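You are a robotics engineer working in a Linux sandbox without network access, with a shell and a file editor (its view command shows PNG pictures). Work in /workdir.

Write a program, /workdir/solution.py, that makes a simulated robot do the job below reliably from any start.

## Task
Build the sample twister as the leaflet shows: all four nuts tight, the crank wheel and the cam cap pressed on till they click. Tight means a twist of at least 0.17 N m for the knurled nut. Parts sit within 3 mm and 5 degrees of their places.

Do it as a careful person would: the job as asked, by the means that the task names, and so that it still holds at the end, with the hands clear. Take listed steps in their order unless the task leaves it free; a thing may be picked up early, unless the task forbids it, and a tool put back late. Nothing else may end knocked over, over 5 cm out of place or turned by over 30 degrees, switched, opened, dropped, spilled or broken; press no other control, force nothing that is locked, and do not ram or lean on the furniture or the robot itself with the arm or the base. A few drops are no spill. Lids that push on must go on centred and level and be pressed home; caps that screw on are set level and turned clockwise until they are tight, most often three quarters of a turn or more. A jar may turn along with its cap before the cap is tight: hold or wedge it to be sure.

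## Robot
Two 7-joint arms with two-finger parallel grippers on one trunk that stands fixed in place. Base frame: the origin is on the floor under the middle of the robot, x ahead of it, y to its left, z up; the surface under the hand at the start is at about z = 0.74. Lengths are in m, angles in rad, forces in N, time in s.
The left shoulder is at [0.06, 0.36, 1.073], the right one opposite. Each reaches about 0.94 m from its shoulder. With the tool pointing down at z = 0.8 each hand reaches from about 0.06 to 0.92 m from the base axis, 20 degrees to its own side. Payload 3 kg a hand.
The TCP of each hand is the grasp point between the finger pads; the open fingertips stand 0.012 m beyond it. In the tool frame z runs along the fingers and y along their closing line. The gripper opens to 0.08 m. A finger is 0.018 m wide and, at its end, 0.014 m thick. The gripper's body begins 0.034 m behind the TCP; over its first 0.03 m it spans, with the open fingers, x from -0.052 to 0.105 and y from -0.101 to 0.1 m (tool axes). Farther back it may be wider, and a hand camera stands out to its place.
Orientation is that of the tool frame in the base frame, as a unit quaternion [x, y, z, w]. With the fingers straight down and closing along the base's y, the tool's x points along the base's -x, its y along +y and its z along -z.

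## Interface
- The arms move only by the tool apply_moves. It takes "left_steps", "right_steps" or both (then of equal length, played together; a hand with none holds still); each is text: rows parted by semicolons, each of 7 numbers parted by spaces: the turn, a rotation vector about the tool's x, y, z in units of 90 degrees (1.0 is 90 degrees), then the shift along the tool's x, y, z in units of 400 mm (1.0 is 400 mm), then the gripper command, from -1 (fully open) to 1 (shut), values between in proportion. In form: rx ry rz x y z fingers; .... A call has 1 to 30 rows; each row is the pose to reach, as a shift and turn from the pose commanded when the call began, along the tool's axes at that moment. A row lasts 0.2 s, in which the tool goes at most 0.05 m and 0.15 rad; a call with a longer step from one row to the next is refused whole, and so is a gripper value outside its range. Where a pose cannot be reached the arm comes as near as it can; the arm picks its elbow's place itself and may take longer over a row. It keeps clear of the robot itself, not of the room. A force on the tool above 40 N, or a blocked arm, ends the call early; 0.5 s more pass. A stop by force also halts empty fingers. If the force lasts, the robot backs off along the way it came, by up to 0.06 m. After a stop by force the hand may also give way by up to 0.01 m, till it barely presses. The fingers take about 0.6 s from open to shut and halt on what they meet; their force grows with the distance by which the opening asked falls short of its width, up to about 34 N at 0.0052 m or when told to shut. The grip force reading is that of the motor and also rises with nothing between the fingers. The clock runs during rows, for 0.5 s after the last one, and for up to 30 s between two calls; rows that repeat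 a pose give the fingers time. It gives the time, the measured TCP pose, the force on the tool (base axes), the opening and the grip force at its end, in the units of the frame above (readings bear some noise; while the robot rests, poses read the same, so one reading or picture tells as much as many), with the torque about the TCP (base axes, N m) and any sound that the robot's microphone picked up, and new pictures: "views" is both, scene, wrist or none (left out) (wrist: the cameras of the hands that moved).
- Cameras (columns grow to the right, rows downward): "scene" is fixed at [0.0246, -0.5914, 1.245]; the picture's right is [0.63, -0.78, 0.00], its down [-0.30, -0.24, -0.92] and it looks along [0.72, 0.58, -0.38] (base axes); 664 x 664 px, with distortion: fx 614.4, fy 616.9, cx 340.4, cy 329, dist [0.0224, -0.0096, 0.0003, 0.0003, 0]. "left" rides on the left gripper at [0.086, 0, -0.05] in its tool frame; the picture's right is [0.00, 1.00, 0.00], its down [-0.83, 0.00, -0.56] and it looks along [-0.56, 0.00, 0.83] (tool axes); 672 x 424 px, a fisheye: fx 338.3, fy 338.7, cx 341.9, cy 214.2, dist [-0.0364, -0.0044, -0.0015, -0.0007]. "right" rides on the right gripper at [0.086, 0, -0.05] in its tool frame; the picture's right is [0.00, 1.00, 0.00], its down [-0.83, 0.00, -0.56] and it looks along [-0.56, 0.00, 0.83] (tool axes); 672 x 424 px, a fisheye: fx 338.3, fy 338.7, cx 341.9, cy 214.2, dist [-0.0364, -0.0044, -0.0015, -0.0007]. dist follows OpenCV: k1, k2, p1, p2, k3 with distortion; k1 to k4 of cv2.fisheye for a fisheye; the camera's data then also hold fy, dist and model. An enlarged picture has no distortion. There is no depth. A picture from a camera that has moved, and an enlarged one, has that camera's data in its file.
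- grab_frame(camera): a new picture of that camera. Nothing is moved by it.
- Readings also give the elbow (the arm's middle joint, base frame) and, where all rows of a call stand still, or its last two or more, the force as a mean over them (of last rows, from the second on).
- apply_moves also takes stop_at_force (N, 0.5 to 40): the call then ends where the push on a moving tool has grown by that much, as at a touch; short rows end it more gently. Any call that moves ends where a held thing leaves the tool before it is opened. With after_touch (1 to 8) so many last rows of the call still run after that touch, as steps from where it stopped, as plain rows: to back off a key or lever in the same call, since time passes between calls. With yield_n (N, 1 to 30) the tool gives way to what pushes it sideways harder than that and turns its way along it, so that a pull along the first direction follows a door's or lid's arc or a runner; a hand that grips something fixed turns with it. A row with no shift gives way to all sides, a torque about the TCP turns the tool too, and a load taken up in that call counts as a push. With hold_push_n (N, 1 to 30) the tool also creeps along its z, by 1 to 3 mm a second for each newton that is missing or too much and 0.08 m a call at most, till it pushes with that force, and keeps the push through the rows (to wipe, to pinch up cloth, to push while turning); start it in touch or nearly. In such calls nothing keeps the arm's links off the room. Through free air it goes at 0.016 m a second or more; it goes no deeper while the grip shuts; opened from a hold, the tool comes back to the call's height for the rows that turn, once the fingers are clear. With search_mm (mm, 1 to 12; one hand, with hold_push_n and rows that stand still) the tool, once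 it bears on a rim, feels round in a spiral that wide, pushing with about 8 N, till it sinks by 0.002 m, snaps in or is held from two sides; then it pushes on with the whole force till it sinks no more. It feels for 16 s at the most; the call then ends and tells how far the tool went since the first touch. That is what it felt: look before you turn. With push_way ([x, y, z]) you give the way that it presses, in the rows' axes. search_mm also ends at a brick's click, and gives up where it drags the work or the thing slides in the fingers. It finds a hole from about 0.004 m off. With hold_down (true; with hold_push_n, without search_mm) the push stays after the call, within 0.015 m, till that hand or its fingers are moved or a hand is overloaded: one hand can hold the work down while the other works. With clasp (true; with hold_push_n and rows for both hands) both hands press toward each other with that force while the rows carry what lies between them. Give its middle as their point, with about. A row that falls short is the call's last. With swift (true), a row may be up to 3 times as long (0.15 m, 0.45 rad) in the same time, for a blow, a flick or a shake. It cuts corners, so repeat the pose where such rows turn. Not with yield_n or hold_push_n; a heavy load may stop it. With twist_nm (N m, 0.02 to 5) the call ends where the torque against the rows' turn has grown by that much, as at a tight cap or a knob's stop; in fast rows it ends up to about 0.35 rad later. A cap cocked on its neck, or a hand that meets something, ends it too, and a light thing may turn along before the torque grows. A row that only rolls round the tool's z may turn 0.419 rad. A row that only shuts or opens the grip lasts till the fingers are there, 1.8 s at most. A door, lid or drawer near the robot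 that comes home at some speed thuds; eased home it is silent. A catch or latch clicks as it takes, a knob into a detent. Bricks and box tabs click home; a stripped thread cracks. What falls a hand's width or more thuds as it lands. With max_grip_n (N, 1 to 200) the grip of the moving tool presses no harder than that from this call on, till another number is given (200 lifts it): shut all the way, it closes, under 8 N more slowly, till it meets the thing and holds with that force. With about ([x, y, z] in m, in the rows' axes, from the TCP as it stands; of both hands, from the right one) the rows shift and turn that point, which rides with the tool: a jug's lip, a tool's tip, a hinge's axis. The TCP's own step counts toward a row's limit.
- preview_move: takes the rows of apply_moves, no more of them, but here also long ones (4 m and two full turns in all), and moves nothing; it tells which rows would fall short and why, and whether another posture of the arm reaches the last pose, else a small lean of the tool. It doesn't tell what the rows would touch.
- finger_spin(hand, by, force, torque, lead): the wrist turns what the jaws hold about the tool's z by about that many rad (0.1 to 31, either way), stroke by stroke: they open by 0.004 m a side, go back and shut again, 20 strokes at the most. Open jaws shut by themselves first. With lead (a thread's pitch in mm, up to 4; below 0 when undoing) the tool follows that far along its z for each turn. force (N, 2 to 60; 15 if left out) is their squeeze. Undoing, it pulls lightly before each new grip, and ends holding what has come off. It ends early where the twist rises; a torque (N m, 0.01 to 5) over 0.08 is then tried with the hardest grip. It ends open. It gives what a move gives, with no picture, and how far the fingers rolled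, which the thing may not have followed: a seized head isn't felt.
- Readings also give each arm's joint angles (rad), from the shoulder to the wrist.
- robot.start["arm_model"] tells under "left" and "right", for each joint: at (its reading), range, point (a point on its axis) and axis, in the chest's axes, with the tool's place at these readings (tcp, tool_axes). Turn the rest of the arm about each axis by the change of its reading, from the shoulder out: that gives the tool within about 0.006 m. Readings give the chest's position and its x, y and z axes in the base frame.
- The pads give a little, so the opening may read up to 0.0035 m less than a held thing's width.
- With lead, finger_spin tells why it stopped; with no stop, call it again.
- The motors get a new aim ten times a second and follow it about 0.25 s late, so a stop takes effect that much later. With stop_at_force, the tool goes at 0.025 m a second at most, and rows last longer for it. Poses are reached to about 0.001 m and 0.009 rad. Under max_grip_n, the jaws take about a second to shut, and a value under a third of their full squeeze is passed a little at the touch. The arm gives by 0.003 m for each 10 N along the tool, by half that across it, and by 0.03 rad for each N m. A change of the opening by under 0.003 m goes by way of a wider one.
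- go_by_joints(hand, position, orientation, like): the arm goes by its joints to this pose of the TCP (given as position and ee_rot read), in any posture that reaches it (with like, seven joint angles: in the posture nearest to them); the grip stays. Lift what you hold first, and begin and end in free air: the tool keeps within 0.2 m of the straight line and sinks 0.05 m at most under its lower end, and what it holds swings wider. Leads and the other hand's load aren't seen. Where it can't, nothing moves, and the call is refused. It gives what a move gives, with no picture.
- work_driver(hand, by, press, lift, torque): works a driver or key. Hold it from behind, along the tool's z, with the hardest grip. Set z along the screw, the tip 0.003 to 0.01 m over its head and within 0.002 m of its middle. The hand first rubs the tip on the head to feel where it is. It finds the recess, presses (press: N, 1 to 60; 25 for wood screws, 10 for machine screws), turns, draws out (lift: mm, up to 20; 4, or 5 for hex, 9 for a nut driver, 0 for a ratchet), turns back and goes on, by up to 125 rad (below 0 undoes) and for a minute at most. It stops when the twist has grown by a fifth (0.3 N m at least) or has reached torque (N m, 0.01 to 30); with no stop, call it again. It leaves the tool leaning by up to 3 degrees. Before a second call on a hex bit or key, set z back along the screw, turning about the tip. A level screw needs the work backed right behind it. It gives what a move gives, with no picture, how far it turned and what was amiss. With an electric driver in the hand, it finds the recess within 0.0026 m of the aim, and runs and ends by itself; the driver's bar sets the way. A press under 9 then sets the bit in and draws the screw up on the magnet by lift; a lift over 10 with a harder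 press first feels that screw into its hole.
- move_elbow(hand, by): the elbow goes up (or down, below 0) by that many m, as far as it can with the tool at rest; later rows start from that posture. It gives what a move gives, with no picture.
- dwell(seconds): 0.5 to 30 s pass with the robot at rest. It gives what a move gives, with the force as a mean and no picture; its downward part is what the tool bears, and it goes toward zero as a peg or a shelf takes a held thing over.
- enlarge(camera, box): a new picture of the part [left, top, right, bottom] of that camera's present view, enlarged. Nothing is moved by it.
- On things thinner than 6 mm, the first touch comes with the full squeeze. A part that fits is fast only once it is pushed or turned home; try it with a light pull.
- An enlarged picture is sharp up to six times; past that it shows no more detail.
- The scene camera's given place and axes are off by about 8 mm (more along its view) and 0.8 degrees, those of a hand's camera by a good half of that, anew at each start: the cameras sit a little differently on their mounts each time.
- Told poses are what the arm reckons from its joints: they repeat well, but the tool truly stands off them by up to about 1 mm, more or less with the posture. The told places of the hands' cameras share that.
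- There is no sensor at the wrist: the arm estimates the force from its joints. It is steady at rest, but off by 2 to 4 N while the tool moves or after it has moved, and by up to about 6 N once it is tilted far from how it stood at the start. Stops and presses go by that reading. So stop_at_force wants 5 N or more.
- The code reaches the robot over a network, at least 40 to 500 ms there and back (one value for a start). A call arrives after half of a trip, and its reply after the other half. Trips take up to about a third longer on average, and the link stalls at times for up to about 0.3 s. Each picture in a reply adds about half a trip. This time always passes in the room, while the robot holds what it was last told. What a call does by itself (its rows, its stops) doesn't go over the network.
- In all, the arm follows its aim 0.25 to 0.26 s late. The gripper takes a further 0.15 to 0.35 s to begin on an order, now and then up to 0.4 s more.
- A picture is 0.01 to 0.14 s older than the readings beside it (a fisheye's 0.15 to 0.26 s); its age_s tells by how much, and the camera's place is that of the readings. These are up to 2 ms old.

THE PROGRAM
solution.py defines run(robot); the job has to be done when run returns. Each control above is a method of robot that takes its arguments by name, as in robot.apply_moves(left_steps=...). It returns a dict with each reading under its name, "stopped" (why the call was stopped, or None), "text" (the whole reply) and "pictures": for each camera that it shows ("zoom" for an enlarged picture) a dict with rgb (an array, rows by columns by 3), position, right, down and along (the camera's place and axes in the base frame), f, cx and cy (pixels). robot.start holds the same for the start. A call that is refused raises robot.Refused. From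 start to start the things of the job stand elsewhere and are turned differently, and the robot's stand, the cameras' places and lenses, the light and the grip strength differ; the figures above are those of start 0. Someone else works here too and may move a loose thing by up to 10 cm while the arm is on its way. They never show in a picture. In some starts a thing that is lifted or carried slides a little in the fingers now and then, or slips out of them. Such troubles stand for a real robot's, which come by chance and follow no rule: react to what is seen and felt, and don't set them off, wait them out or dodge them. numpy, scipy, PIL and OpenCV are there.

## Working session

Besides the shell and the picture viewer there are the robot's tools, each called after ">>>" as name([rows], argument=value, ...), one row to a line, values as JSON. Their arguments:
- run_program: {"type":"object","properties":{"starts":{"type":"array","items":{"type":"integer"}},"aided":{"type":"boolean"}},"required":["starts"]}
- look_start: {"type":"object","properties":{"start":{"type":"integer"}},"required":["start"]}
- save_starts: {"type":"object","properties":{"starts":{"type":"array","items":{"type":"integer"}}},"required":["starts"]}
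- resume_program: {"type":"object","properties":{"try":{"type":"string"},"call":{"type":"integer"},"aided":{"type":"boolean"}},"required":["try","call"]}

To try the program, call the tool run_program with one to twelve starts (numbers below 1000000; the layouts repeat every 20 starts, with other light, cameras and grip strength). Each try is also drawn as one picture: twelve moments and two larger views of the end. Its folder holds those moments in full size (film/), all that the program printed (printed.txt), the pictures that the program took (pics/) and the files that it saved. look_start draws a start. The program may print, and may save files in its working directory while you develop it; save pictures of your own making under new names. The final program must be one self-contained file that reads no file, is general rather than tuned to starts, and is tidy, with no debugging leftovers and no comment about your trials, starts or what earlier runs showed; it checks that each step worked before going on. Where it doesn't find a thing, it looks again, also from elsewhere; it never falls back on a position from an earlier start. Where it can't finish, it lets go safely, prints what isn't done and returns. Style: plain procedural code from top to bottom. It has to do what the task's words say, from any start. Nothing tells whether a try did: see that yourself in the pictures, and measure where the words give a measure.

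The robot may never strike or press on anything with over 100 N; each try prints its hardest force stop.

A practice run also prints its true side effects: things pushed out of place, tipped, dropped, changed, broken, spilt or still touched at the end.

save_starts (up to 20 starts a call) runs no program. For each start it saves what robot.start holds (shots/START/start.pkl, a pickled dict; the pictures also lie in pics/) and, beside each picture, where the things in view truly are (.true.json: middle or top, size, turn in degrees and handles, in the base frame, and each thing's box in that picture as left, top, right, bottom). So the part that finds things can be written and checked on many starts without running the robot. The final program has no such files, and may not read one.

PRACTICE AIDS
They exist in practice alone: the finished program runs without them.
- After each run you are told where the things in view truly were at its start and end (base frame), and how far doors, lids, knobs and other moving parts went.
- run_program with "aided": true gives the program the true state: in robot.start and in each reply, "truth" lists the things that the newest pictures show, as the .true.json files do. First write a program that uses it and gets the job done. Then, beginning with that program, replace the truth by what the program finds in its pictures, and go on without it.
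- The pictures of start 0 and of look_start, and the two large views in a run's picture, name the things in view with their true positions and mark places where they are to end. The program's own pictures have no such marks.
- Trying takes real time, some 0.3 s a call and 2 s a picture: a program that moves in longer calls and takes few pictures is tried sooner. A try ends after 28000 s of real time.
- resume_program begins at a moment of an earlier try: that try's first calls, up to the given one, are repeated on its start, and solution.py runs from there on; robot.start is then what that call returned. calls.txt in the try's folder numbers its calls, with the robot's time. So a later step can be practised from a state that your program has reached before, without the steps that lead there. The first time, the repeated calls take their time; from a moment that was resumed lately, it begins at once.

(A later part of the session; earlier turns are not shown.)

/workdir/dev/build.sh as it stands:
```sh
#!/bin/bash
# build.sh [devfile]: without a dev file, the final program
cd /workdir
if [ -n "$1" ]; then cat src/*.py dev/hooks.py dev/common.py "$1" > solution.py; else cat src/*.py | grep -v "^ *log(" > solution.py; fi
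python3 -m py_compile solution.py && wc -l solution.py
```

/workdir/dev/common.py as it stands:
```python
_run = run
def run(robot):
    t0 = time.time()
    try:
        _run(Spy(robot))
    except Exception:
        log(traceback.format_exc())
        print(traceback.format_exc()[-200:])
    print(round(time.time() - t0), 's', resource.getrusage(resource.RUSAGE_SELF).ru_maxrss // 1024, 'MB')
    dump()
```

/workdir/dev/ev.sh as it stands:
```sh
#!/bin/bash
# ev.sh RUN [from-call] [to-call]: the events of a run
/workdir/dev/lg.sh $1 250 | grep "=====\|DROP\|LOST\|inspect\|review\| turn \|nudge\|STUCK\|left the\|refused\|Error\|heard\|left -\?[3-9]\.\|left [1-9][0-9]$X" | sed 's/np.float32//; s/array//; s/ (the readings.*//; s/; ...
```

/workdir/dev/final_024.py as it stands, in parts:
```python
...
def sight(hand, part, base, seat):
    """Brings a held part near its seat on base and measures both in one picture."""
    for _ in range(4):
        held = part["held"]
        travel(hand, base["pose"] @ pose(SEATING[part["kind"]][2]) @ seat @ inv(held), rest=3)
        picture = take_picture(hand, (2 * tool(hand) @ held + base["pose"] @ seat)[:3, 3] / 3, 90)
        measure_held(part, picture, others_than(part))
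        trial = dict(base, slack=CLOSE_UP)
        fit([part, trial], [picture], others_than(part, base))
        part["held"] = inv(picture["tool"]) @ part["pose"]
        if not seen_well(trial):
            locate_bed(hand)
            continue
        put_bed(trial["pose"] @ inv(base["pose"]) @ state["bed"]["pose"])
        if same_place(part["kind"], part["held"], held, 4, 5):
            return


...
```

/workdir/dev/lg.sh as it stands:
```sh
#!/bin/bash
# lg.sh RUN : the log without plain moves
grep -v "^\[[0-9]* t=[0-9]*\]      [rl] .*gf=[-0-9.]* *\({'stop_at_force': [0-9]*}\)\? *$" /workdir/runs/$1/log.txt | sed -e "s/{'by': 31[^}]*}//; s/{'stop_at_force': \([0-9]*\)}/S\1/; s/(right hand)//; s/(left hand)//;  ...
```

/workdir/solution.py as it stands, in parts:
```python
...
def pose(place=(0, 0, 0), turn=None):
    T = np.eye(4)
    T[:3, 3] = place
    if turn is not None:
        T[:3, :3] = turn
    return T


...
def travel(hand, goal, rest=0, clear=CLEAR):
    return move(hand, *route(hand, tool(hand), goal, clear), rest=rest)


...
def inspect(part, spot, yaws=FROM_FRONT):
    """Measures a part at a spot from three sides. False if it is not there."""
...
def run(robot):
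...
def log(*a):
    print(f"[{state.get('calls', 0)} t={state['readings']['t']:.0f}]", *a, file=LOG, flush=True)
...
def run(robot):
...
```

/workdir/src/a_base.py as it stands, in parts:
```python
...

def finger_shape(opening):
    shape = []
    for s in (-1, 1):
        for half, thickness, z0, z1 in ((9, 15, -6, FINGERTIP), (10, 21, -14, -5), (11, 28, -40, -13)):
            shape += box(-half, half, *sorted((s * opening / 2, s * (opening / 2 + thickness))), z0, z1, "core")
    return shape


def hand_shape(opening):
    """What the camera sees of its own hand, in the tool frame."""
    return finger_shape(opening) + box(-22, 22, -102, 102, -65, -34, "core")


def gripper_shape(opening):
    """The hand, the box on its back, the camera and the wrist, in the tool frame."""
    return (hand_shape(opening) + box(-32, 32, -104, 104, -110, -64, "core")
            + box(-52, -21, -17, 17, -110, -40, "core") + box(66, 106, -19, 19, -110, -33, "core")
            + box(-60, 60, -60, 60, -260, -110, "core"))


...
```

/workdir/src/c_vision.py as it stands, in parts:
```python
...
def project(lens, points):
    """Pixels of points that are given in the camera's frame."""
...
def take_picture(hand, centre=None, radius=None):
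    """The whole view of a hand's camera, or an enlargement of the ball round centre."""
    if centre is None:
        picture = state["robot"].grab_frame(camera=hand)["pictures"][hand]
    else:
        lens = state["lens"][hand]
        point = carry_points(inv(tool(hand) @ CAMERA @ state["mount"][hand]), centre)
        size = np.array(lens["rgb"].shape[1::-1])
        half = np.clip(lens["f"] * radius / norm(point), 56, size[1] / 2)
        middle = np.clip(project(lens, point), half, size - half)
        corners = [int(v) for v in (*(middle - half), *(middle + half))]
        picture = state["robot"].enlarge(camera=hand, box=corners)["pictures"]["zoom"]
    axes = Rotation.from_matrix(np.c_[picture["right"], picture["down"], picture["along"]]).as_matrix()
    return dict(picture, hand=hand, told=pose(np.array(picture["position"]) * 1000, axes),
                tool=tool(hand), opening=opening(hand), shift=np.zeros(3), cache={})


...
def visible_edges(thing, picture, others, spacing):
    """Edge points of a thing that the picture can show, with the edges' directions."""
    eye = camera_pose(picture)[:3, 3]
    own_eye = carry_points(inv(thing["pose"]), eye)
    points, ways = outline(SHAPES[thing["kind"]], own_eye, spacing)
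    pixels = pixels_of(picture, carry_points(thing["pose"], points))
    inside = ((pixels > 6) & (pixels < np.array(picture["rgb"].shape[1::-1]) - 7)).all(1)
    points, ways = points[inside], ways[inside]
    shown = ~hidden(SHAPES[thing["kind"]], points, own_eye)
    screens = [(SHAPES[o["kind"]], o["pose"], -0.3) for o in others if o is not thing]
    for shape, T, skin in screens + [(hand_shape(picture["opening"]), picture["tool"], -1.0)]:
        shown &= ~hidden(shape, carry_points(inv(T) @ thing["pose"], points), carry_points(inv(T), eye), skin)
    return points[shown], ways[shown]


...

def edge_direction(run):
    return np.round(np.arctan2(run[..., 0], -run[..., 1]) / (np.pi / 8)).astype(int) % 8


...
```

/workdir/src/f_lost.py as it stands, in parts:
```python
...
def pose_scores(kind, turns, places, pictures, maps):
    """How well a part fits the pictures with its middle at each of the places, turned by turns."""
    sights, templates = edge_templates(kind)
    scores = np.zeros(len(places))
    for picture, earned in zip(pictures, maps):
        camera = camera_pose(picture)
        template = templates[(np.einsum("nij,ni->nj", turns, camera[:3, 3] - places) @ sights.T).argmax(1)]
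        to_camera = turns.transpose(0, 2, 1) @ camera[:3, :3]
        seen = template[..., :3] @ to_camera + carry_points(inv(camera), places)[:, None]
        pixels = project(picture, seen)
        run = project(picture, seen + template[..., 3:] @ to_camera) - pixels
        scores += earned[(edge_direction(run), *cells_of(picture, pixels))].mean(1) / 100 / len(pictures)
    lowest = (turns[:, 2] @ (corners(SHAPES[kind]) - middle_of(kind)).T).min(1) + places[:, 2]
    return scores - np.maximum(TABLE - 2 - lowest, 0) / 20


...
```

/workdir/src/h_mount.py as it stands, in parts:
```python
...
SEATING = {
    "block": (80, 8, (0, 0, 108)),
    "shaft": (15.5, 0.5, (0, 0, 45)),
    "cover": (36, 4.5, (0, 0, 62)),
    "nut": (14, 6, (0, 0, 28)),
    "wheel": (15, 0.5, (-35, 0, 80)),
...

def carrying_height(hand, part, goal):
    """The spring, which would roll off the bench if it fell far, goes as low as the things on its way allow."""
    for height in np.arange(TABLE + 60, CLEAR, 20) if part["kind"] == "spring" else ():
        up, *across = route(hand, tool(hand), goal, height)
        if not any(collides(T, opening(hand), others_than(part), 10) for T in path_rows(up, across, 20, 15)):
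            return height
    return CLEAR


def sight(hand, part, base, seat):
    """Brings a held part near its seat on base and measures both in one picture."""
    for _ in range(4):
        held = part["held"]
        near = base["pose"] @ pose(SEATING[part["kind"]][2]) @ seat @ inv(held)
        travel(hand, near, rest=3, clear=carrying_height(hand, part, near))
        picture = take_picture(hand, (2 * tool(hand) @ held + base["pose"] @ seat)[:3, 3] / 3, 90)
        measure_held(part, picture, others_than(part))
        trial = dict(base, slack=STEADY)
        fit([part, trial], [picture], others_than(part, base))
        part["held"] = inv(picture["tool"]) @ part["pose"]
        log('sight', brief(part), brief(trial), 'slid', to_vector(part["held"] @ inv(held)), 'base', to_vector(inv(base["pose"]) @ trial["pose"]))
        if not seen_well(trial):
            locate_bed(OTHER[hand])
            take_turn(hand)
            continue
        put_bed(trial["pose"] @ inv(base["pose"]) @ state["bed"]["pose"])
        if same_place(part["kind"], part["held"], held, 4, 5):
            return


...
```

>>> run_program(starts=[176,177,178,179,180,181], aided=true)

```text
start 176: the program ran to its end; ended at 604 s after 323 calls; force stops 0; side effects: tw spring on the floor; picture: runs/030_start176/film.png
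truly, at the start (base frame, m): twister bed middle [0.857, 0.026, 0.788], turned -102.0 degrees; bearing block middle [0.715, -0.181, 0.771], turned -88.0 degrees; bearing cover middle [0.822, -0.177, 0.76], turned -88.0 degrees; bearing block middle [0.717, -0.236, 0.771], turned -88.0 degrees; bearing cover middle [0.824, -0.232, 0.76], turned -88.0 degrees; twister shaft middle [0.627, -0.259, 0.764], turned 2.0 degrees; tailstock slide middle [0.658, 0.3, 0.781], turned -87.0 degrees; tailstock spring middle [0.643, 0.424, 0.759], turned -177.0 degrees; brass jaw middle [0.748, 0.304, 0.757], turned -87.0 degrees; cam lever middle [0.777, 0.42, 0.756], turned -87.0 degrees; knurled nut middle [0.844, -0.296, 0.757], turned -88.0 degrees; knurled nut middle [0.792, -0.298, 0.757], turned -88.0 degrees; knurled nut middle [0.846, -0.356, 0.757], turned -88.0 degrees; knurled nut middle [0.729, -0.3, 0.757], turned -88.0 degrees; red crank wheel middle [0.75, -0.378, 0.778], turned -178.0 degrees; black cam cap middle [0.823, 0.307, 0.757], turned -87.0 degrees
truly, at the end (base frame, m): twister bed middle [0.655, 0.048, 0.788], turned -97.0 degrees; bearing block middle [0.715, -0.181, 0.771], turned -88.0 degrees; bearing cover middle [0.822, -0.177, 0.76], turned -88.0 degrees; bearing block middle [0.717, -0.236, 0.771], turned -88.0 degrees; bearing cover middle [0.824, -0.232, 0.76], turned -88.0 degrees; twister shaft middle [0.627, -0.259, 0.764], turned 2.0 degrees; tailstock slide middle [0.656, 0.141, 0.788], turned -96.0 degrees; tailstock spring middle [0.412, 0.308, 0.01], turned 158.0 degrees; brass jaw middle [0.748, 0.304, 0.757], turned -87.0 degrees; cam lever middle [0.777, 0.42, 0.756], turned -87.0 degrees; knurled nut middle [0.844, -0.296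, 0.757], turned -88.0 degrees; knurled nut middle [0.792, -0.298, 0.757], turned -88.0 degrees; knurled nut middle [0.846, -0.356, 0.757], turned -88.0 degrees; knurled nut middle [0.729, -0.3, 0.757], turned -88.0 degrees; red crank wheel middle [0.75, -0.378, 0.778], turned -178.0 degrees; black cam cap middle [0.823, 0.307, 0.757], turned -87.0 degrees
Stopped: a spring is not to be found. Not fitted: spring, jaw, lever, cap.
530 s 258 MB

start 177: the program ran to its end; ended at 856 s after 378 calls; force stops 0; side effects: none; picture: runs/030_start177/film.png
truly, at the start (base frame, m): twister bed middle [0.818, 0.069, 0.788], turned -101.0 degrees; bearing block middle [0.721, -0.185, 0.771], turned -90.0 degrees; bearing cover middle [0.828, -0.185, 0.76], turned -90.0 degrees; bearing block middle [0.721, -0.24, 0.771], turned -90.0 degrees; bearing cover middle [0.828, -0.24, 0.76], turned -90.0 degrees; twister shaft middle [0.631, -0.26, 0.764], turned 0.0 degrees; tailstock slide middle [0.656, 0.31, 0.781], turned -90.0 degrees; tailstock spring middle [0.647, 0.435, 0.759], turned 180.0 degrees; brass jaw middle [0.746, 0.31, 0.757], turned -90.0 degrees; cam lever middle [0.781, 0.425, 0.756], turned -90.0 degrees; knurled nut middle [0.846, -0.305, 0.757], turned -90.0 degrees; knurled nut middle [0.794, -0.305, 0.757], turned -90.0 degrees; knurled nut middle [0.846, -0.365, 0.757], turned -90.0 degrees; knurled nut middle [0.731, -0.305, 0.757], turned -90.0 degrees; red crank wheel middle [0.749, -0.383, 0.778], turned 180.0 degrees; black cam cap middle [0.821, 0.31, 0.757], turned -90.0 degrees
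truly, at the end (base frame, m): twister bed middle [0.656, 0.046, 0.788], turned -97.0 degrees; bearing block middle [0.721, -0.185, 0.771], turned -90.0 degrees; bearing cover middle [0.828, -0.185, 0.76], turned -90.0 degrees; bearing block middle [0.721, -0.24, 0.771], turned -90.0 degrees; bearing cover middle [0.828, -0.24, 0.76], turned -90.0 degrees; twister shaft middle [0.631, -0.26, 0.764], turned 0.0 degrees; tailstock slide middle [0.655, 0.139, 0.788], turned -97.0 degrees; tailstock spring middle [1.074, 0.055, 0.75], turned 78.0 degrees; brass jaw middle [0.746, 0.31, 0.757], turned -90.0 degrees; cam lever middle [0.781, 0.425, 0.756], turned -90.0 degrees; knurled nut middle [0.846, -0.305, 0.757], turned -90.0 degrees; knurled nut middle [0.794, -0.305, 0.757], turned -90.0 degrees; knurled nut middle [0.846, -0.365, 0.757], turned -90.0 degrees; knurled nut middle [0.731, -0.305, 0.757], turned -90.0 degrees; red crank wheel middle [0.749, -0.383, 0.778], turned 180.0 degrees; black cam cap middle [0.821, 0.31, 0.757], turned -90.0 degrees
Stopped: a spring is not to be found. Not fitted: spring, jaw, lever, cap.
676 s 242 MB

start 178: the program ran to its end; ended at 624 s after 306 calls; force stops 0; side effects: tw spring on the floor; picture: runs/030_start178/film.png
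truly, at the start (base frame, m): twister bed middle [0.816, 0.041, 0.788], turned -104.0 degrees; bearing block middle [0.721, -0.185, 0.771], turned -90.0 degrees; bearing cover middle [0.828, -0.185, 0.76], turned -90.0 degrees; bearing block middle [0.721, -0.24, 0.771], turned -90.0 degrees; bearing cover middle [0.828, -0.24, 0.76], turned -90.0 degrees; twister shaft middle [0.631, -0.26, 0.764], turned 0.0 degrees; tailstock slide middle [0.657, 0.304, 0.781], turned -93.0 degrees; tailstock spring middle [0.655, 0.429, 0.759], turned 177.0 degrees; brass jaw middle [0.747, 0.299, 0.757], turned -93.0 degrees; cam lever middle [0.788, 0.412, 0.756], turned -93.0 degrees; knurled nut middle [0.846, -0.305, 0.757], turned -90.0 degrees; knurled nut middle [0.794, -0.305, 0.757], turned -90.0 degrees; knurled nut middle [0.846, -0.365, 0.757], turned -90.0 degrees; knurled nut middle [0.731, -0.305, 0.757], turned -90.0 degrees; red crank wheel middle [0.749, -0.383, 0.778], turned 180.0 degrees; black cam cap middle [0.822, 0.295, 0.757], turned -93.0 degrees
truly, at the end (base frame, m): twister bed middle [0.649, 0.045, 0.788], turned -94.0 degrees; bearing block middle [0.721, -0.185, 0.771], turned -90.0 degrees; bearing cover middle [0.828, -0.185, 0.76], turned -90.0 degrees; bearing block middle [0.721, -0.24, 0.771], turned -90.0 degrees; bearing cover middle [0.828, -0.24, 0.76], turned -90.0 degrees; twister shaft middle [0.631, -0.26, 0.764], turned 0.0 degrees; tailstock slide middle [0.645, 0.137, 0.788], turned -94.0 degrees; tailstock spring middle [0.23, 0.097, 0.017], turned -101.0 degrees; brass jaw middle [0.748, 0.299, 0.757], turned -93.0 degrees; cam lever middle [0.789, 0.412, 0.756], turned -93.0 degrees; knurled nut middle [0.846, -0.305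, 0.757], turned -90.0 degrees; knurled nut middle [0.794, -0.305, 0.757], turned -90.0 degrees; knurled nut middle [0.846, -0.365, 0.757], turned -90.0 degrees; knurled nut middle [0.731, -0.305, 0.757], turned -90.0 degrees; red crank wheel middle [0.749, -0.383, 0.778], turned 180.0 degrees; black cam cap middle [0.823, 0.294, 0.757], turned -93.0 degrees
Stopped: a spring is not to be found. Not fitted: spring, jaw, lever, cap.
545 s 266 MB

start 179: the program ran to its end; ended at 608 s after 294 calls; force stops 0; side effects: tw spring on the floor; picture: runs/030_start179/film.png
truly, at the start (base frame, m): twister bed middle [0.812, 0.068, 0.788], turned -100.0 degrees; bearing block middle [0.727, -0.184, 0.771], turned -95.0 degrees; bearing cover middle [0.833, -0.193, 0.76], turned -95.0 degrees; bearing block middle [0.722, -0.239, 0.771], turned -95.0 degrees; bearing cover middle [0.829, -0.248, 0.76], turned -95.0 degrees; twister shaft middle [0.631, -0.252, 0.764], turned -5.0 degrees; tailstock slide middle [0.656, 0.312, 0.781], turned -90.0 degrees; tailstock spring middle [0.645, 0.437, 0.759], turned -180.0 degrees; brass jaw middle [0.746, 0.313, 0.757], turned -90.0 degrees; cam lever middle [0.779, 0.428, 0.756], turned -90.0 degrees; knurled nut middle [0.841, -0.315, 0.757], turned -95.0 degrees; knurled nut middle [0.789, -0.31, 0.757], turned -95.0 degrees; knurled nut middle [0.836, -0.374, 0.757], turned -95.0 degrees; knurled nut middle [0.727, -0.305, 0.757], turned -95.0 degrees; red crank wheel middle [0.738, -0.384, 0.778], turned 175.0 degrees; black cam cap middle [0.821, 0.313, 0.757], turned -90.0 degrees
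truly, at the end (base frame, m): twister bed middle [0.649, 0.049, 0.788], turned -94.0 degrees; bearing block middle [0.727, -0.184, 0.771], turned -95.0 degrees; bearing cover middle [0.833, -0.193, 0.76], turned -95.0 degrees; bearing block middle [0.722, -0.239, 0.771], turned -95.0 degrees; bearing cover middle [0.829, -0.248, 0.76], turned -95.0 degrees; twister shaft middle [0.631, -0.252, 0.764], turned -5.0 degrees; tailstock slide middle [0.644, 0.143, 0.788], turned -94.0 degrees; tailstock spring middle [0.332, 0.422, 0.01], turned 8.0 degrees; brass jaw middle [0.746, 0.313, 0.757], turned -90.0 degrees; cam lever middle [0.779, 0.428, 0.756], turned -90.0 degrees; knurled nut middle [0.841, -0.315, 0.757], turned -95.0 degrees; knurled nut middle [0.789, -0.31, 0.757], turned -95.0 degrees; knurled nut middle [0.836, -0.374, 0.757], turned -95.0 degrees; knurled nut middle [0.727, -0.305, 0.757], turned -95.0 degrees; red crank wheel middle [0.738, -0.384, 0.778], turned 175.0 degrees; black cam cap middle [0.821, 0.313, 0.757], turned -90.0 degrees
Stopped: a spring is not to be found. Not fitted: spring, jaw, lever, cap.
516 s 256 MB

start 180: the program ran to its end; ended at 511 s after 297 calls; force stops 0; side effects: none; picture: runs/030_start180/film.png
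truly, at the start (base frame, m): twister bed middle [0.826, 0.053, 0.788], turned -104.0 degrees; bearing block middle [0.721, -0.187, 0.771], turned -90.0 degrees; bearing cover middle [0.828, -0.187, 0.76], turned -90.0 degrees; bearing block middle [0.721, -0.242, 0.771], turned -90.0 degrees; bearing cover middle [0.828, -0.242, 0.76], turned -90.0 degrees; twister shaft middle [0.631, -0.262, 0.764], turned 0.0 degrees; tailstock slide middle [0.656, 0.31, 0.781], turned -90.0 degrees; tailstock spring middle [0.647, 0.435, 0.759], turned 180.0 degrees; brass jaw middle [0.746, 0.31, 0.757], turned -90.0 degrees; cam lever middle [0.781, 0.425, 0.756], turned -90.0 degrees; knurled nut middle [0.846, -0.307, 0.757], turned -90.0 degrees; knurled nut middle [0.794, -0.307, 0.757], turned -90.0 degrees; knurled nut middle [0.846, -0.367, 0.757], turned -90.0 degrees; knurled nut middle [0.731, -0.307, 0.757], turned -90.0 degrees; red crank wheel middle [0.75, -0.385, 0.778], turned 180.0 degrees; black cam cap middle [0.821, 0.31, 0.757], turned -90.0 degrees
truly, at the end (base frame, m): twister bed middle [0.647, 0.043, 0.788], turned -94.0 degrees; bearing block middle [0.721, -0.187, 0.771], turned -90.0 degrees; bearing cover middle [0.828, -0.187, 0.76], turned -90.0 degrees; bearing block middle [0.721, -0.242, 0.771], turned -90.0 degrees; bearing cover middle [0.828, -0.242, 0.76], turned -90.0 degrees; twister shaft middle [0.631, -0.262, 0.764], turned 0.0 degrees; tailstock slide middle [0.643, 0.135, 0.788], turned -94.0 degrees; tailstock spring middle [0.651, 0.079, 0.766], turned -2.0 degrees; brass jaw middle [0.647, 0.135, 0.8], turned -94.0 degrees; cam lever middle [0.599, 0.139, 0.802], turned -94.0 degrees; knurled nut middle [0.846, -0.307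, 0.757], turned -90.0 degrees; knurled nut middle [0.794, -0.307, 0.757], turned -90.0 degrees; knurled nut middle [0.846, -0.367, 0.757], turned -90.0 degrees; knurled nut middle [0.731, -0.307, 0.757], turned -90.0 degrees; red crank wheel middle [0.75, -0.385, 0.778], turned 180.0 degrees; black cam cap middle [0.624, 0.137, 0.818], turned -79.0 degrees
The twister is built.
455 s 237 MB

start 181: the program ran to its end; ended at 521 s after 291 calls; force stops 0; side effects: none; picture: runs/030_start181/film.png
truly, at the start (base frame, m): twister bed middle [0.879, 0.026, 0.788], turned -70.0 degrees; bearing block middle [0.721, -0.185, 0.771], turned -90.0 degrees; bearing cover middle [0.828, -0.185, 0.76], turned -90.0 degrees; bearing block middle [0.721, -0.24, 0.771], turned -90.0 degrees; bearing cover middle [0.828, -0.24, 0.76], turned -90.0 degrees; twister shaft middle [0.631, -0.26, 0.764], turned 0.0 degrees; tailstock slide middle [0.656, 0.302, 0.781], turned -96.0 degrees; tailstock spring middle [0.659, 0.428, 0.759], turned 174.0 degrees; brass jaw middle [0.745, 0.293, 0.757], turned -96.0 degrees; cam lever middle [0.791, 0.404, 0.756], turned -96.0 degrees; knurled nut middle [0.846, -0.305, 0.757], turned -90.0 degrees; knurled nut middle [0.794, -0.305, 0.757], turned -90.0 degrees; knurled nut middle [0.846, -0.365, 0.757], turned -90.0 degrees; knurled nut middle [0.731, -0.305, 0.757], turned -90.0 degrees; red crank wheel middle [0.749, -0.383, 0.778], turned 180.0 degrees; black cam cap middle [0.82, 0.286, 0.757], turned -96.0 degrees
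truly, at the end (base frame, m): twister bed middle [0.654, 0.024, 0.788], turned -96.0 degrees; bearing block middle [0.721, -0.185, 0.771], turned -90.0 degrees; bearing cover middle [0.828, -0.185, 0.76], turned -90.0 degrees; bearing block middle [0.721, -0.24, 0.771], turned -90.0 degrees; bearing cover middle [0.828, -0.24, 0.76], turned -90.0 degrees; twister shaft middle [0.631, -0.26, 0.764], turned 0.0 degrees; tailstock slide middle [0.652, 0.118, 0.788], turned -96.0 degrees; tailstock spring middle [0.657, 0.06, 0.766], turned 174.0 degrees; brass jaw middle [0.656, 0.117, 0.8], turned -96.0 degrees; cam lever middle [0.608, 0.122, 0.802], turned -96.0 degrees; knurled nut middle [0.846, -0.305, 0.757], turned -90.0 degrees; knurled nut middle [0.794, -0.305, 0.757], turned -90.0 degrees; knurled nut middle [0.846, -0.365, 0.757], turned -90.0 degrees; knurled nut middle [0.731, -0.305, 0.757], turned -90.0 degrees; red crank wheel middle [0.749, -0.383, 0.778], turned 180.0 degrees; black cam cap middle [0.633, 0.12, 0.818], turned -86.0 degrees
The twister is built.
465 s 250 MB
```

```bash
cd /workdir; for s in 176 177 178 179 180 181; do echo "-- $s"; dev/lg.sh 030_start$s 200 | awk '/DROP spring/{sub(/.*DROP/,"DROP"); printf "%s", $0; w=1} w&&/TRUTH.*spring/{match($0,/spring\([^)]*\) y[-0-9]* t[0-9]*/); print " -> " substr($0,RSTART,RLENGTH); w=0}'; done; cat dev/ev.sh >/dev/null; grep -h "DROP spring" -A14 runs/02[01]*/log.txt | grep "DROP\|TRUTH.*spring" | cut -c1-110
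```

```text
-- 176
DROP spring [642.9 422.8 804.2] 820.0 -> spring(412, 308, 10) y158 t90
-- 177
DROP spring [722.6 94.1 835.6] 820.0 -> spring(1074, 55, 750) y78 t90
-- 178
DROP spring [659.7 408.8 820.6] 820.0 -> spring(229, 97, 18) y-99 t176
-- 179
DROP spring [646.3 436.5 804. ] 820.0 -> spring(332, 422, 10) y8 t90
-- 180
DROP spring [646.4 433.5 819.9] 820.0 -> spring(646, 432, 759) y1 t90
DROP spring [656.6 377.4 823.2] 820.0 -> spring(657, 379, 759) y3 t90
DROP spring [693.8 187.2 831.5] 820.0 -> spring(711, 223, 754) y-123 t73
-- 181
DROP spring [659.6 424.7 802.7] 820.0DROP spring [691.4 239.8 828.6] 820.0 -> spring(691, 242, 759) y134 t90
DROP spring [691.9 239.7 822.3] 840.0 -> spring(694, 243, 759) y173 t90
[538 t=1039] DROP spring [664.82 390.52 854.02]
[541 t=1045] TRUTH spring(646, 436, 759) y-139 t90
[435 t=885] DROP spring [683.23 263.7  880.  ]
[438 t=890] TRUTH spring(685, 208, 750) y2 t90
[576 t=1088] DROP spring [661.36 345.86 880.  ]
[579 t=1094] TRUTH spring(660, 357, 759) y-177 t90
[527 t=905] DROP spring [725.26  72.44 880.  ]
[531 t=911] TRUTH spring(725, 74, 750) y179 t90
```

```bash
cd /workdir; python3 - <<'E'
h=open('src/h_mount.py').read()
a=h.index('def carrying_height'); b=h.index('def sight(')
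h=h[:a]+h[b:]
h=h.replace('''        near = base["pose"] @ pose(SEATING[part["kind"]][2]) @ seat @ inv(held)
        travel(hand, near, rest=3, clear=carrying_height(hand, part, near))
''','''        travel(hand, base["pose"] @ pose(SEATING[part["kind"]][2]) @ seat @ inv(held), rest=3)
''')
open('src/h_mount.py','w').write(h)
E
dev/build.sh; grep -c "log(" solution.py; awk 'length>120' solution.py | wc -l
python3 - <<'E'
import ast,collections
src=open('/workdir/solution.py').read(); t=ast.parse(src)
loads=collections.Counter(n.id for n in ast.walk(t) if isinstance(n,ast.Name) and isinstance(n.ctx,ast.Load))
top=[]
for n in t.body:
    if isinstance(n,(ast.FunctionDef,ast.ClassDef)): top.append(n.name)
    elif isinstance(n,ast.Assign): top+= [x.id for tg in n.targets for x in ast.walk(tg) if isinstance(x,ast.Name)]
    elif isinstance(n,(ast.Import,ast.ImportFrom)): top+=[(a.asname or a.name) for a in n.names]
print('unused top',[x for x in top if not loads[x]], 'dups',[k for k,v in collections.Counter(top).items() if v>1])
import builtins
for f in [n for n in t.body if isinstance(n,ast.FunctionDef)]:
    st={n.id for n in ast.walk(f) if isinstance(n,ast.Name) and isinstance(n.ctx,ast.Store)}|{a.arg for n in ast.walk(f) if isinstance(n,ast.arguments) for a in n.args+([n.vararg] if n.vararg else [])+([n.kwarg] if n.kwarg else [])+n.kwonlyargs}|{n.name for n in ast.walk(f) if isinstance(n,(ast.FunctionDef,ast.ExceptHandler)) and n is not f and n.name}
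    ld={n.id for n in ast.walk(f) if isinstance(n,ast.Name) and isinstance(n.ctx,ast.Load)}
    u=[x for x in st-ld if x!='_']; m=[x for x in ld-st if x not in top and not hasattr(builtins,x)]; sh=[x for x in st if x in top]
    if u or m or sh: print(f.name,'unused',u,'missing',m,'shadows',sh)
E
```

```text
1977 solution.py
2
0
unused top [] dups []
finger_shape unused [] missing [] shadows ['opening']
hand_shape unused [] missing [] shadows ['opening']
gripper_shape unused [] missing [] shadows ['opening']
take_picture unused [] missing [] shadows ['corners']
visible_edges unused [] missing [] shadows ['inside']
edge_direction unused [] missing [] shadows ['run']
edge_scores unused [] missing [] shadows ['run']
pose_scores unused [] missing [] shadows ['run']
```

```bash
cd /workdir; grep -n "log(" solution.py; python3 - <<'E'
import re
def sub(f,pairs):
    s=open(f).read()
    for a,b in pairs:
        assert a in s,(f,a); s=s.replace(a,b)
    open(f,'w').write(s)
sub('src/a_base.py',[('def finger_shape(opening):','def finger_shape(width):'),('sorted((s * opening / 2, s * (opening / 2 + thickness)))','sorted((s * width / 2, s * (width / 2 + thickness)))'),
 ('def hand_shape(opening):','def hand_shape(width):'),('return finger_shape(opening)','return finger_shape(width)'),('def gripper_shape(opening):','def gripper_shape(width):'),('return (hand_shape(opening)','return (hand_shape(width)')])
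sub('src/c_vision.py',[('corners = [int(v)','bounds = [int(v)'),('box=corners)','box=bounds)'),('    inside = ((pixels > 6)','    in_view = ((pixels > 6)'),('points[inside], ways[inside]','points[in_view], ways[in_view]'),
 ('def edge_direction(run):','def edge_direction(course):'),('np.arctan2(run[..., 0], -run[..., 1])','np.arctan2(course[..., 0], -course[..., 1])'),('    run = project(','    course = project('),('edge_direction(run)','edge_direction(course)')])
sub('src/f_lost.py',[('        run = project(','        course = project('),('edge_direction(run)','edge_direction(course)')])
E
dev/build.sh; awk 'length>120' solution.py; grep -n "\brun\b" solution.py
```

```text
191:# Log(red / green) and log(blue / green) of the materials, in a picture that is balanced for white.
473:    logs = np.log(cv2.GaussianBlur(picture["rgb"].astype(np.float32), (0, 0), 1.2) + 6)
1977 solution.py
1961:def run(robot):
```

```bash
cd /workdir; cp solution.py dev/final_031.py; md5sum solution.py
```

```text
ce78881455000176e0628ce34314137f  solution.py
```

>>> run_program(starts=[208,209,210,211,212,213,214,215])

```text
start 208: the program ran to its end; ended at 1227 s after 354 calls; force stops 0; side effects: none; picture: runs/031_start208/film.png
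truly, at the start (base frame, m): twister bed middle [0.851, 0.036, 0.788], turned -103.0 degrees; bearing block middle [0.721, -0.185, 0.771], turned -90.0 degrees; bearing cover middle [0.828, -0.185, 0.76], turned -90.0 degrees; bearing block middle [0.721, -0.24, 0.771], turned -90.0 degrees; bearing cover middle [0.828, -0.24, 0.76], turned -90.0 degrees; twister shaft middle [0.631, -0.26, 0.764], turned 0.0 degrees; tailstock slide middle [0.662, 0.307, 0.781], turned -93.0 degrees; tailstock spring middle [0.659, 0.432, 0.759], turned 177.0 degrees; brass jaw middle [0.752, 0.303, 0.757], turned -93.0 degrees; cam lever middle [0.792, 0.416, 0.756], turned -93.0 degrees; knurled nut middle [0.846, -0.305, 0.757], turned -90.0 degrees; knurled nut middle [0.794, -0.305, 0.757], turned -90.0 degrees; knurled nut middle [0.846, -0.365, 0.757], turned -90.0 degrees; knurled nut middle [0.731, -0.305, 0.757], turned -90.0 degrees; red crank wheel middle [0.749, -0.383, 0.778], turned 180.0 degrees; black cam cap middle [0.827, 0.299, 0.757], turned -93.0 degrees
truly, at the end (base frame, m): twister bed middle [0.64, 0.011, 0.788], turned -104.0 degrees; bearing block middle [0.626, -0.047, 0.778], turned -104.0 degrees; bearing cover middle [0.625, -0.047, 0.811], turned -104.0 degrees; bearing block middle [0.61, -0.11, 0.778], turned -104.0 degrees; bearing cover middle [0.61, -0.11, 0.811], turned -104.0 degrees; twister shaft middle [0.62, -0.071, 0.799], turned -14.0 degrees; tailstock slide middle [0.652, 0.103, 0.788], turned -104.0 degrees; tailstock spring middle [0.648, 0.048, 0.766], turned -14.0 degrees; brass jaw middle [0.655, 0.103, 0.8], turned -104.0 degrees; cam lever middle [0.609, 0.114, 0.802], turned -105.0 degrees; knurled nut middle [0.639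, -0.117, 0.83], turned -157.0 degrees; knurled nut middle [0.597, -0.04, 0.83], turned -169.0 degrees; knurled nut middle [0.581, -0.103, 0.83], turned -170.0 degrees; knurled nut middle [0.655, -0.054, 0.83], turned -114.0 degrees; red crank wheel middle [0.597, -0.16, 0.799], turned 166.0 degrees; black cam cap middle [0.634, 0.108, 0.818], turned -91.0 degrees
The twister is built.

start 209: the program ran to its end; ended at 1220 s after 354 calls; force stops 0; side effects: none; picture: runs/031_start209/film.png
truly, at the start (base frame, m): twister bed middle [0.83, 0.039, 0.788], turned -89.0 degrees; bearing block middle [0.721, -0.185, 0.771], turned -90.0 degrees; bearing cover middle [0.828, -0.185, 0.76], turned -90.0 degrees; bearing block middle [0.721, -0.24, 0.771], turned -90.0 degrees; bearing cover middle [0.828, -0.24, 0.76], turned -90.0 degrees; twister shaft middle [0.631, -0.26, 0.764], turned 0.0 degrees; tailstock slide middle [0.673, 0.294, 0.781], turned -85.0 degrees; tailstock spring middle [0.653, 0.417, 0.759], turned -175.0 degrees; brass jaw middle [0.763, 0.301, 0.757], turned -85.0 degrees; cam lever middle [0.787, 0.419, 0.756], turned -85.0 degrees; knurled nut middle [0.846, -0.305, 0.757], turned -90.0 degrees; knurled nut middle [0.794, -0.305, 0.757], turned -90.0 degrees; knurled nut middle [0.846, -0.365, 0.757], turned -90.0 degrees; knurled nut middle [0.731, -0.305, 0.757], turned -90.0 degrees; red crank wheel middle [0.749, -0.383, 0.778], turned 180.0 degrees; black cam cap middle [0.837, 0.307, 0.757], turned -85.0 degrees
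truly, at the end (base frame, m): twister bed middle [0.646, 0.039, 0.788], turned -93.0 degrees; bearing block middle [0.644, -0.021, 0.778], turned -93.0 degrees; bearing cover middle [0.643, -0.021, 0.811], turned -93.0 degrees; bearing block middle [0.64, -0.086, 0.778], turned -93.0 degrees; bearing cover middle [0.64, -0.086, 0.811], turned -93.0 degrees; twister shaft middle [0.642, -0.046, 0.799], turned -3.0 degrees; tailstock slide middle [0.639, 0.132, 0.788], turned -93.0 degrees; tailstock spring middle [0.648, 0.076, 0.766], turned 177.0 degrees; brass jaw middle [0.643, 0.131, 0.8], turned -93.0 degrees; cam lever middle [0.595, 0.134, 0.802], turned -93.0 degrees; knurled nut middle [0.67, -0.087, 0.83], turned -147.0 degrees; knurled nut middle [0.613, -0.019, 0.83], turned -147.0 degrees; knurled nut middle [0.61, -0.084, 0.83], turned -156.0 degrees; knurled nut middle [0.673, -0.022, 0.83], turned -107.0 degrees; red crank wheel middle [0.638, -0.138, 0.799], turned 177.0 degrees; black cam cap middle [0.621, 0.133, 0.818], turned -73.0 degrees
The twister is built.

start 210: the program ran to its end; ended at 1287 s after 355 calls; force stops 0; side effects: none; picture: runs/031_start210/film.png
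truly, at the start (base frame, m): twister bed middle [0.85, 0.029, 0.788], turned -77.0 degrees; bearing block middle [0.712, -0.195, 0.771], turned -88.0 degrees; bearing cover middle [0.819, -0.191, 0.76], turned -88.0 degrees; bearing block middle [0.714, -0.25, 0.771], turned -88.0 degrees; bearing cover middle [0.821, -0.246, 0.76], turned -88.0 degrees; twister shaft middle [0.625, -0.273, 0.764], turned 2.0 degrees; tailstock slide middle [0.661, 0.299, 0.781], turned -91.0 degrees; tailstock spring middle [0.654, 0.424, 0.759], turned 179.0 degrees; brass jaw middle [0.751, 0.297, 0.757], turned -91.0 degrees; cam lever middle [0.788, 0.411, 0.756], turned -91.0 degrees; knurled nut middle [0.842, -0.31, 0.757], turned -88.0 degrees; knurled nut middle [0.79, -0.312, 0.757], turned -88.0 degrees; knurled nut middle [0.844, -0.37, 0.757], turned -88.0 degrees; knurled nut middle [0.727, -0.315, 0.757], turned -88.0 degrees; red crank wheel middle [0.748, -0.392, 0.778], turned -178.0 degrees; black cam cap middle [0.826, 0.295, 0.757], turned -91.0 degrees
truly, at the end (base frame, m): twister bed middle [0.646, 0.036, 0.788], turned -94.0 degrees; bearing block middle [0.641, -0.024, 0.778], turned -94.0 degrees; bearing cover middle [0.641, -0.024, 0.811], turned -94.0 degrees; bearing block middle [0.637, -0.089, 0.778], turned -94.0 degrees; bearing cover middle [0.637, -0.089, 0.811], turned -94.0 degrees; twister shaft middle [0.64, -0.048, 0.799], turned -4.0 degrees; tailstock slide middle [0.641, 0.128, 0.788], turned -94.0 degrees; tailstock spring middle [0.649, 0.072, 0.766], turned 176.0 degrees; brass jaw middle [0.645, 0.127, 0.8], turned -94.0 degrees; cam lever middle [0.597, 0.131, 0.802], turned -94.0 degrees; knurled nut middle [0.667,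 -0.091, 0.83], turned -144.0 degrees; knurled nut middle [0.612, -0.022, 0.83], turned -156.0 degrees; knurled nut middle [0.607, -0.087, 0.83], turned -155.0 degrees; knurled nut middle [0.671, -0.026, 0.83], turned -100.0 degrees; red crank wheel middle [0.634, -0.14, 0.799], turned 176.0 degrees; black cam cap middle [0.622, 0.129, 0.818], turned -80.0 degrees
The twister is built.

start 211: the program ran to its end; ended at 1271 s after 353 calls; force stops 0; side effects: none; picture: runs/031_start211/film.png
truly, at the start (base frame, m): twister bed middle [0.833, 0.066, 0.788], turned -102.0 degrees; bearing block middle [0.726, -0.177, 0.771], turned -95.0 degrees; bearing cover middle [0.833, -0.186, 0.76], turned -95.0 degrees; bearing block middle [0.722, -0.232, 0.771], turned -95.0 degrees; bearing cover middle [0.828, -0.241, 0.76], turned -95.0 degrees; twister shaft middle [0.63, -0.245, 0.764], turned -5.0 degrees; tailstock slide middle [0.653, 0.312, 0.781], turned -91.0 degrees; tailstock spring middle [0.646, 0.437, 0.759], turned 179.0 degrees; brass jaw middle [0.743, 0.311, 0.757], turned -91.0 degrees; cam lever middle [0.779, 0.425, 0.756], turned -91.0 degrees; knurled nut middle [0.841, -0.307, 0.757], turned -95.0 degrees; knurled nut middle [0.789, -0.303, 0.757], turned -95.0 degrees; knurled nut middle [0.836, -0.367, 0.757], turned -95.0 degrees; knurled nut middle [0.727, -0.298, 0.757], turned -95.0 degrees; red crank wheel middle [0.739, -0.377, 0.778], turned 175.0 degrees; black cam cap middle [0.818, 0.31, 0.757], turned -91.0 degrees
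truly, at the end (base frame, m): twister bed middle [0.645, 0.063, 0.788], turned -91.0 degrees; bearing block middle [0.643, 0.003, 0.778], turned -91.0 degrees; bearing cover middle [0.643, 0.003, 0.811], turned -91.0 degrees; bearing block middle [0.642, -0.063, 0.778], turned -91.0 degrees; bearing cover middle [0.642, -0.063, 0.811], turned -91.0 degrees; twister shaft middle [0.643, -0.021, 0.799], turned -1.0 degrees; tailstock slide middle [0.636, 0.155, 0.788], turned -91.0 degrees; tailstock spring middle [0.647, 0.099, 0.766], turned 179.0 degrees; brass jaw middle [0.64, 0.155, 0.8], turned -91.0 degrees; cam lever middle [0.592, 0.156, 0.802], turned -92.0 degrees; knurled nut middle [0.672, -0.063, 0.83], turned -153.0 degrees; knurled nut middle [0.613, 0.003, 0.83], turned -150.0 degrees; knurled nut middle [0.612, -0.062, 0.83], turned -168.0 degrees; knurled nut middle [0.673, 0.002, 0.83], turned 169.0 degrees; red crank wheel middle [0.641, -0.114, 0.799], turned 179.0 degrees; black cam cap middle [0.617, 0.155, 0.818], turned -78.0 degrees
The twister is built.

start 212: the program ran to its end; ended at 1295 s after 382 calls; force stops 0; side effects: none; picture: runs/031_start212/film.png
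truly, at the start (base frame, m): twister bed middle [0.818, 0.041, 0.788], turned -79.0 degrees; bearing block middle [0.711, -0.175, 0.771], turned -90.0 degrees; bearing cover middle [0.818, -0.174, 0.76], turned -90.0 degrees; bearing block middle [0.712, -0.23, 0.771], turned -90.0 degrees; bearing cover middle [0.819, -0.229, 0.76], turned -90.0 degrees; twister shaft middle [0.622, -0.251, 0.764], turned 0.0 degrees; tailstock slide middle [0.654, 0.289, 0.781], turned -88.0 degrees; tailstock spring middle [0.642, 0.414, 0.759], turned -179.0 degrees; brass jaw middle [0.744, 0.291, 0.757], turned -88.0 degrees; cam lever middle [0.776, 0.407, 0.756], turned -88.0 degrees; knurled nut middle [0.837, -0.294, 0.757], turned -90.0 degrees; knurled nut middle [0.785, -0.294, 0.757], turned -90.0 degrees; knurled nut middle [0.838, -0.354, 0.757], turned -90.0 degrees; knurled nut middle [0.722, -0.295, 0.757], turned -90.0 degrees; red crank wheel middle [0.741, -0.373, 0.778], turned -180.0 degrees; black cam cap middle [0.819, 0.293, 0.757], turned -88.0 degrees
truly, at the end (base frame, m): twister bed middle [0.654, 0.036, 0.788], turned -100.0 degrees; bearing block middle [0.644, -0.024, 0.778], turned -100.0 degrees; bearing cover middle [0.644, -0.024, 0.811], turned -100.0 degrees; bearing block middle [0.633, -0.088, 0.778], turned -100.0 degrees; bearing cover middle [0.633, -0.088, 0.811], turned -100.0 degrees; twister shaft middle [0.639, -0.048, 0.799], turned 171.0 degrees; tailstock slide middle [0.659, 0.129, 0.788], turned -99.0 degrees; tailstock spring middle [0.661, 0.073, 0.766], turned 171.0 degrees; brass jaw middle [0.663, 0.128, 0.8], turned -100.0 degrees; cam lever middle [0.615, 0.136, 0.802], turned -100.0 degrees; knurled nut middle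 [0.663, -0.093, 0.83], turned -148.0 degrees; knurled nut middle [0.614, -0.019, 0.83], turned 112.0 degrees; knurled nut middle [0.603, -0.083, 0.83], turned -156.0 degrees; knurled nut middle [0.673, -0.029, 0.83], turned 165.0 degrees; red crank wheel middle [0.625, -0.139, 0.799], turned 171.0 degrees; black cam cap middle [0.641, 0.132, 0.818], turned -84.0 degrees
The twister is built.

start 213: the program ran to its end; ended at 1233 s after 363 calls; force stops 0; side effects: none; picture: runs/031_start213/film.png
truly, at the start (base frame, m): twister bed middle [0.841, 0.031, 0.788], turned -95.0 degrees; bearing block middle [0.731, -0.181, 0.771], turned -94.0 degrees; bearing cover middle [0.838, -0.189, 0.76], turned -94.0 degrees; bearing block middle [0.727, -0.236, 0.771], turned -94.0 degrees; bearing cover middle [0.834, -0.244, 0.76], turned -94.0 degrees; twister shaft middle [0.636, -0.249, 0.764], turned -5.0 degrees; tailstock slide middle [0.684, 0.28, 0.781], turned -81.0 degrees; tailstock spring middle [0.656, 0.402, 0.759], turned -171.0 degrees; brass jaw middle [0.773, 0.294, 0.757], turned -81.0 degrees; cam lever middle [0.79, 0.413, 0.756], turned -81.0 degrees; knurled nut middle [0.847, -0.31, 0.757], turned -94.0 degrees; knurled nut middle [0.795, -0.306, 0.757], turned -94.0 degrees; knurled nut middle [0.842, -0.37, 0.757], turned -94.0 degrees; knurled nut middle [0.732, -0.302, 0.757], turned -94.0 degrees; red crank wheel middle [0.744, -0.381, 0.778], turned 176.0 degrees; black cam cap middle [0.847, 0.305, 0.757], turned -81.0 degrees
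truly, at the end (base frame, m): twister bed middle [0.647, 0.025, 0.788], turned -93.0 degrees; bearing block middle [0.644, -0.035, 0.778], turned -93.0 degrees; bearing cover middle [0.644, -0.035, 0.811], turned -93.0 degrees; bearing block middle [0.641, -0.1, 0.778], turned -93.0 degrees; bearing cover middle [0.641, -0.1, 0.811], turned -93.0 degrees; twister shaft middle [0.642, -0.06, 0.799], turned 177.0 degrees; tailstock slide middle [0.641, 0.118, 0.788], turned -93.0 degrees; tailstock spring middle [0.649, 0.061, 0.766], turned 177.0 degrees; brass jaw middle [0.644, 0.117, 0.8], turned -93.0 degrees; cam lever middle [0.597, 0.12, 0.802], turned -93.0 degrees; knurled nut middle [0.671, -0.102, 0.83], turned -142.0 degrees; knurled nut middle [0.614, -0.033, 0.83], turned -146.0 degrees; knurled nut middle [0.611, -0.098, 0.83], turned -159.0 degrees; knurled nut middle [0.674, -0.037, 0.83], turned 170.0 degrees; red crank wheel middle [0.638, -0.152, 0.799], turned 177.0 degrees; black cam cap middle [0.622, 0.119, 0.818], turned -70.0 degrees
The twister is built.

start 214: the program ran to its end; ended at 1288 s after 360 calls; force stops 0; side effects: none; picture: runs/031_start214/film.png
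truly, at the start (base frame, m): twister bed middle [0.837, 0.061, 0.788], turned -81.0 degrees; bearing block middle [0.721, -0.185, 0.771], turned -90.0 degrees; bearing cover middle [0.828, -0.185, 0.76], turned -90.0 degrees; bearing block middle [0.721, -0.24, 0.771], turned -90.0 degrees; bearing cover middle [0.828, -0.24, 0.76], turned -90.0 degrees; twister shaft middle [0.631, -0.26, 0.764], turned 0.0 degrees; tailstock slide middle [0.671, 0.308, 0.781], turned -88.0 degrees; tailstock spring middle [0.657, 0.433, 0.759], turned -178.0 degrees; brass jaw middle [0.761, 0.311, 0.757], turned -88.0 degrees; cam lever middle [0.791, 0.427, 0.756], turned -88.0 degrees; knurled nut middle [0.846, -0.305, 0.757], turned -90.0 degrees; knurled nut middle [0.794, -0.305, 0.757], turned -90.0 degrees; knurled nut middle [0.846, -0.365, 0.757], turned -90.0 degrees; knurled nut middle [0.731, -0.305, 0.757], turned -90.0 degrees; red crank wheel middle [0.749, -0.383, 0.778], turned 180.0 degrees; black cam cap middle [0.836, 0.314, 0.757], turned -88.0 degrees
truly, at the end (base frame, m): twister bed middle [0.642, 0.05, 0.788], turned -91.0 degrees; bearing block middle [0.641, -0.01, 0.778], turned -91.0 degrees; bearing cover middle [0.64, -0.011, 0.811], turned -91.0 degrees; bearing block middle [0.639, -0.075, 0.778], turned -91.0 degrees; bearing cover middle [0.639, -0.075, 0.811], turned -91.0 degrees; twister shaft middle [0.64, -0.035, 0.799], turned -1.0 degrees; tailstock slide middle [0.633, 0.143, 0.788], turned -91.0 degrees; tailstock spring middle [0.644, 0.086, 0.766], turned 179.0 degrees; brass jaw middle [0.636, 0.143, 0.8], turned -91.0 degrees; cam lever middle [0.588, 0.144, 0.802], turned -91.0 degrees; knurled nut middle [0.669, -0.076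, 0.83], turned -145.0 degrees; knurled nut middle [0.611, -0.01, 0.83], turned -157.0 degrees; knurled nut middle [0.609, -0.075, 0.83], turned -114.0 degrees; knurled nut middle [0.671, -0.011, 0.83], turned -100.0 degrees; red crank wheel middle [0.638, -0.127, 0.799], turned 179.0 degrees; black cam cap middle [0.614, 0.143, 0.818], turned -75.0 degrees
The twister is built.

start 215: the program ran to its end; ended at 1286 s after 376 calls; force stops 0; side effects: none; picture: runs/031_start215/film.png
truly, at the start (base frame, m): twister bed middle [0.846, 0.022, 0.788], turned -61.0 degrees; bearing block middle [0.716, -0.194, 0.771], turned -90.0 degrees; bearing cover middle [0.823, -0.195, 0.76], turned -90.0 degrees; bearing block middle [0.716, -0.249, 0.771], turned -90.0 degrees; bearing cover middle [0.823, -0.25, 0.76], turned -90.0 degrees; twister shaft middle [0.626, -0.269, 0.764], turned -1.0 degrees; tailstock slide middle [0.665, 0.302, 0.781], turned -88.0 degrees; tailstock spring middle [0.652, 0.427, 0.759], turned -178.0 degrees; brass jaw middle [0.755, 0.305, 0.757], turned -88.0 degrees; cam lever middle [0.786, 0.421, 0.756], turned -88.0 degrees; knurled nut middle [0.841, -0.315, 0.757], turned -90.0 degrees; knurled nut middle [0.789, -0.315, 0.757], turned -90.0 degrees; knurled nut middle [0.84, -0.375, 0.757], turned -90.0 degrees; knurled nut middle [0.726, -0.314, 0.757], turned -90.0 degrees; red crank wheel middle [0.743, -0.392, 0.778], turned 179.0 degrees; black cam cap middle [0.83, 0.307, 0.757], turned -88.0 degrees
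truly, at the end (base frame, m): twister bed middle [0.647, 0.041, 0.788], turned -94.0 degrees; bearing block middle [0.643, -0.019, 0.778], turned -94.0 degrees; bearing cover middle [0.643, -0.019, 0.811], turned -94.0 degrees; bearing block middle [0.639, -0.084, 0.778], turned -94.0 degrees; bearing cover middle [0.638, -0.084, 0.811], turned -94.0 degrees; twister shaft middle [0.641, -0.043, 0.799], turned -4.0 degrees; tailstock slide middle [0.642, 0.134, 0.788], turned -94.0 degrees; tailstock spring middle [0.65, 0.077, 0.766], turned 176.0 degrees; brass jaw middle [0.646, 0.134, 0.8], turned -94.0 degrees; cam lever middle [0.598, 0.137, 0.802], turned -94.0 degrees; knurled nut middle [0.668, -0.086, 0.83], turned -148.0 degrees; knurled nut middle [0.613, -0.017, 0.83], turned -159.0 degrees; knurled nut middle [0.609, -0.082, 0.83], turned -163.0 degrees; knurled nut middle [0.673, -0.021, 0.83], turned -104.0 degrees; red crank wheel middle [0.635, -0.135, 0.799], turned 176.0 degrees; black cam cap middle [0.624, 0.135, 0.818], turned -79.0 degrees
The twister is built.
```

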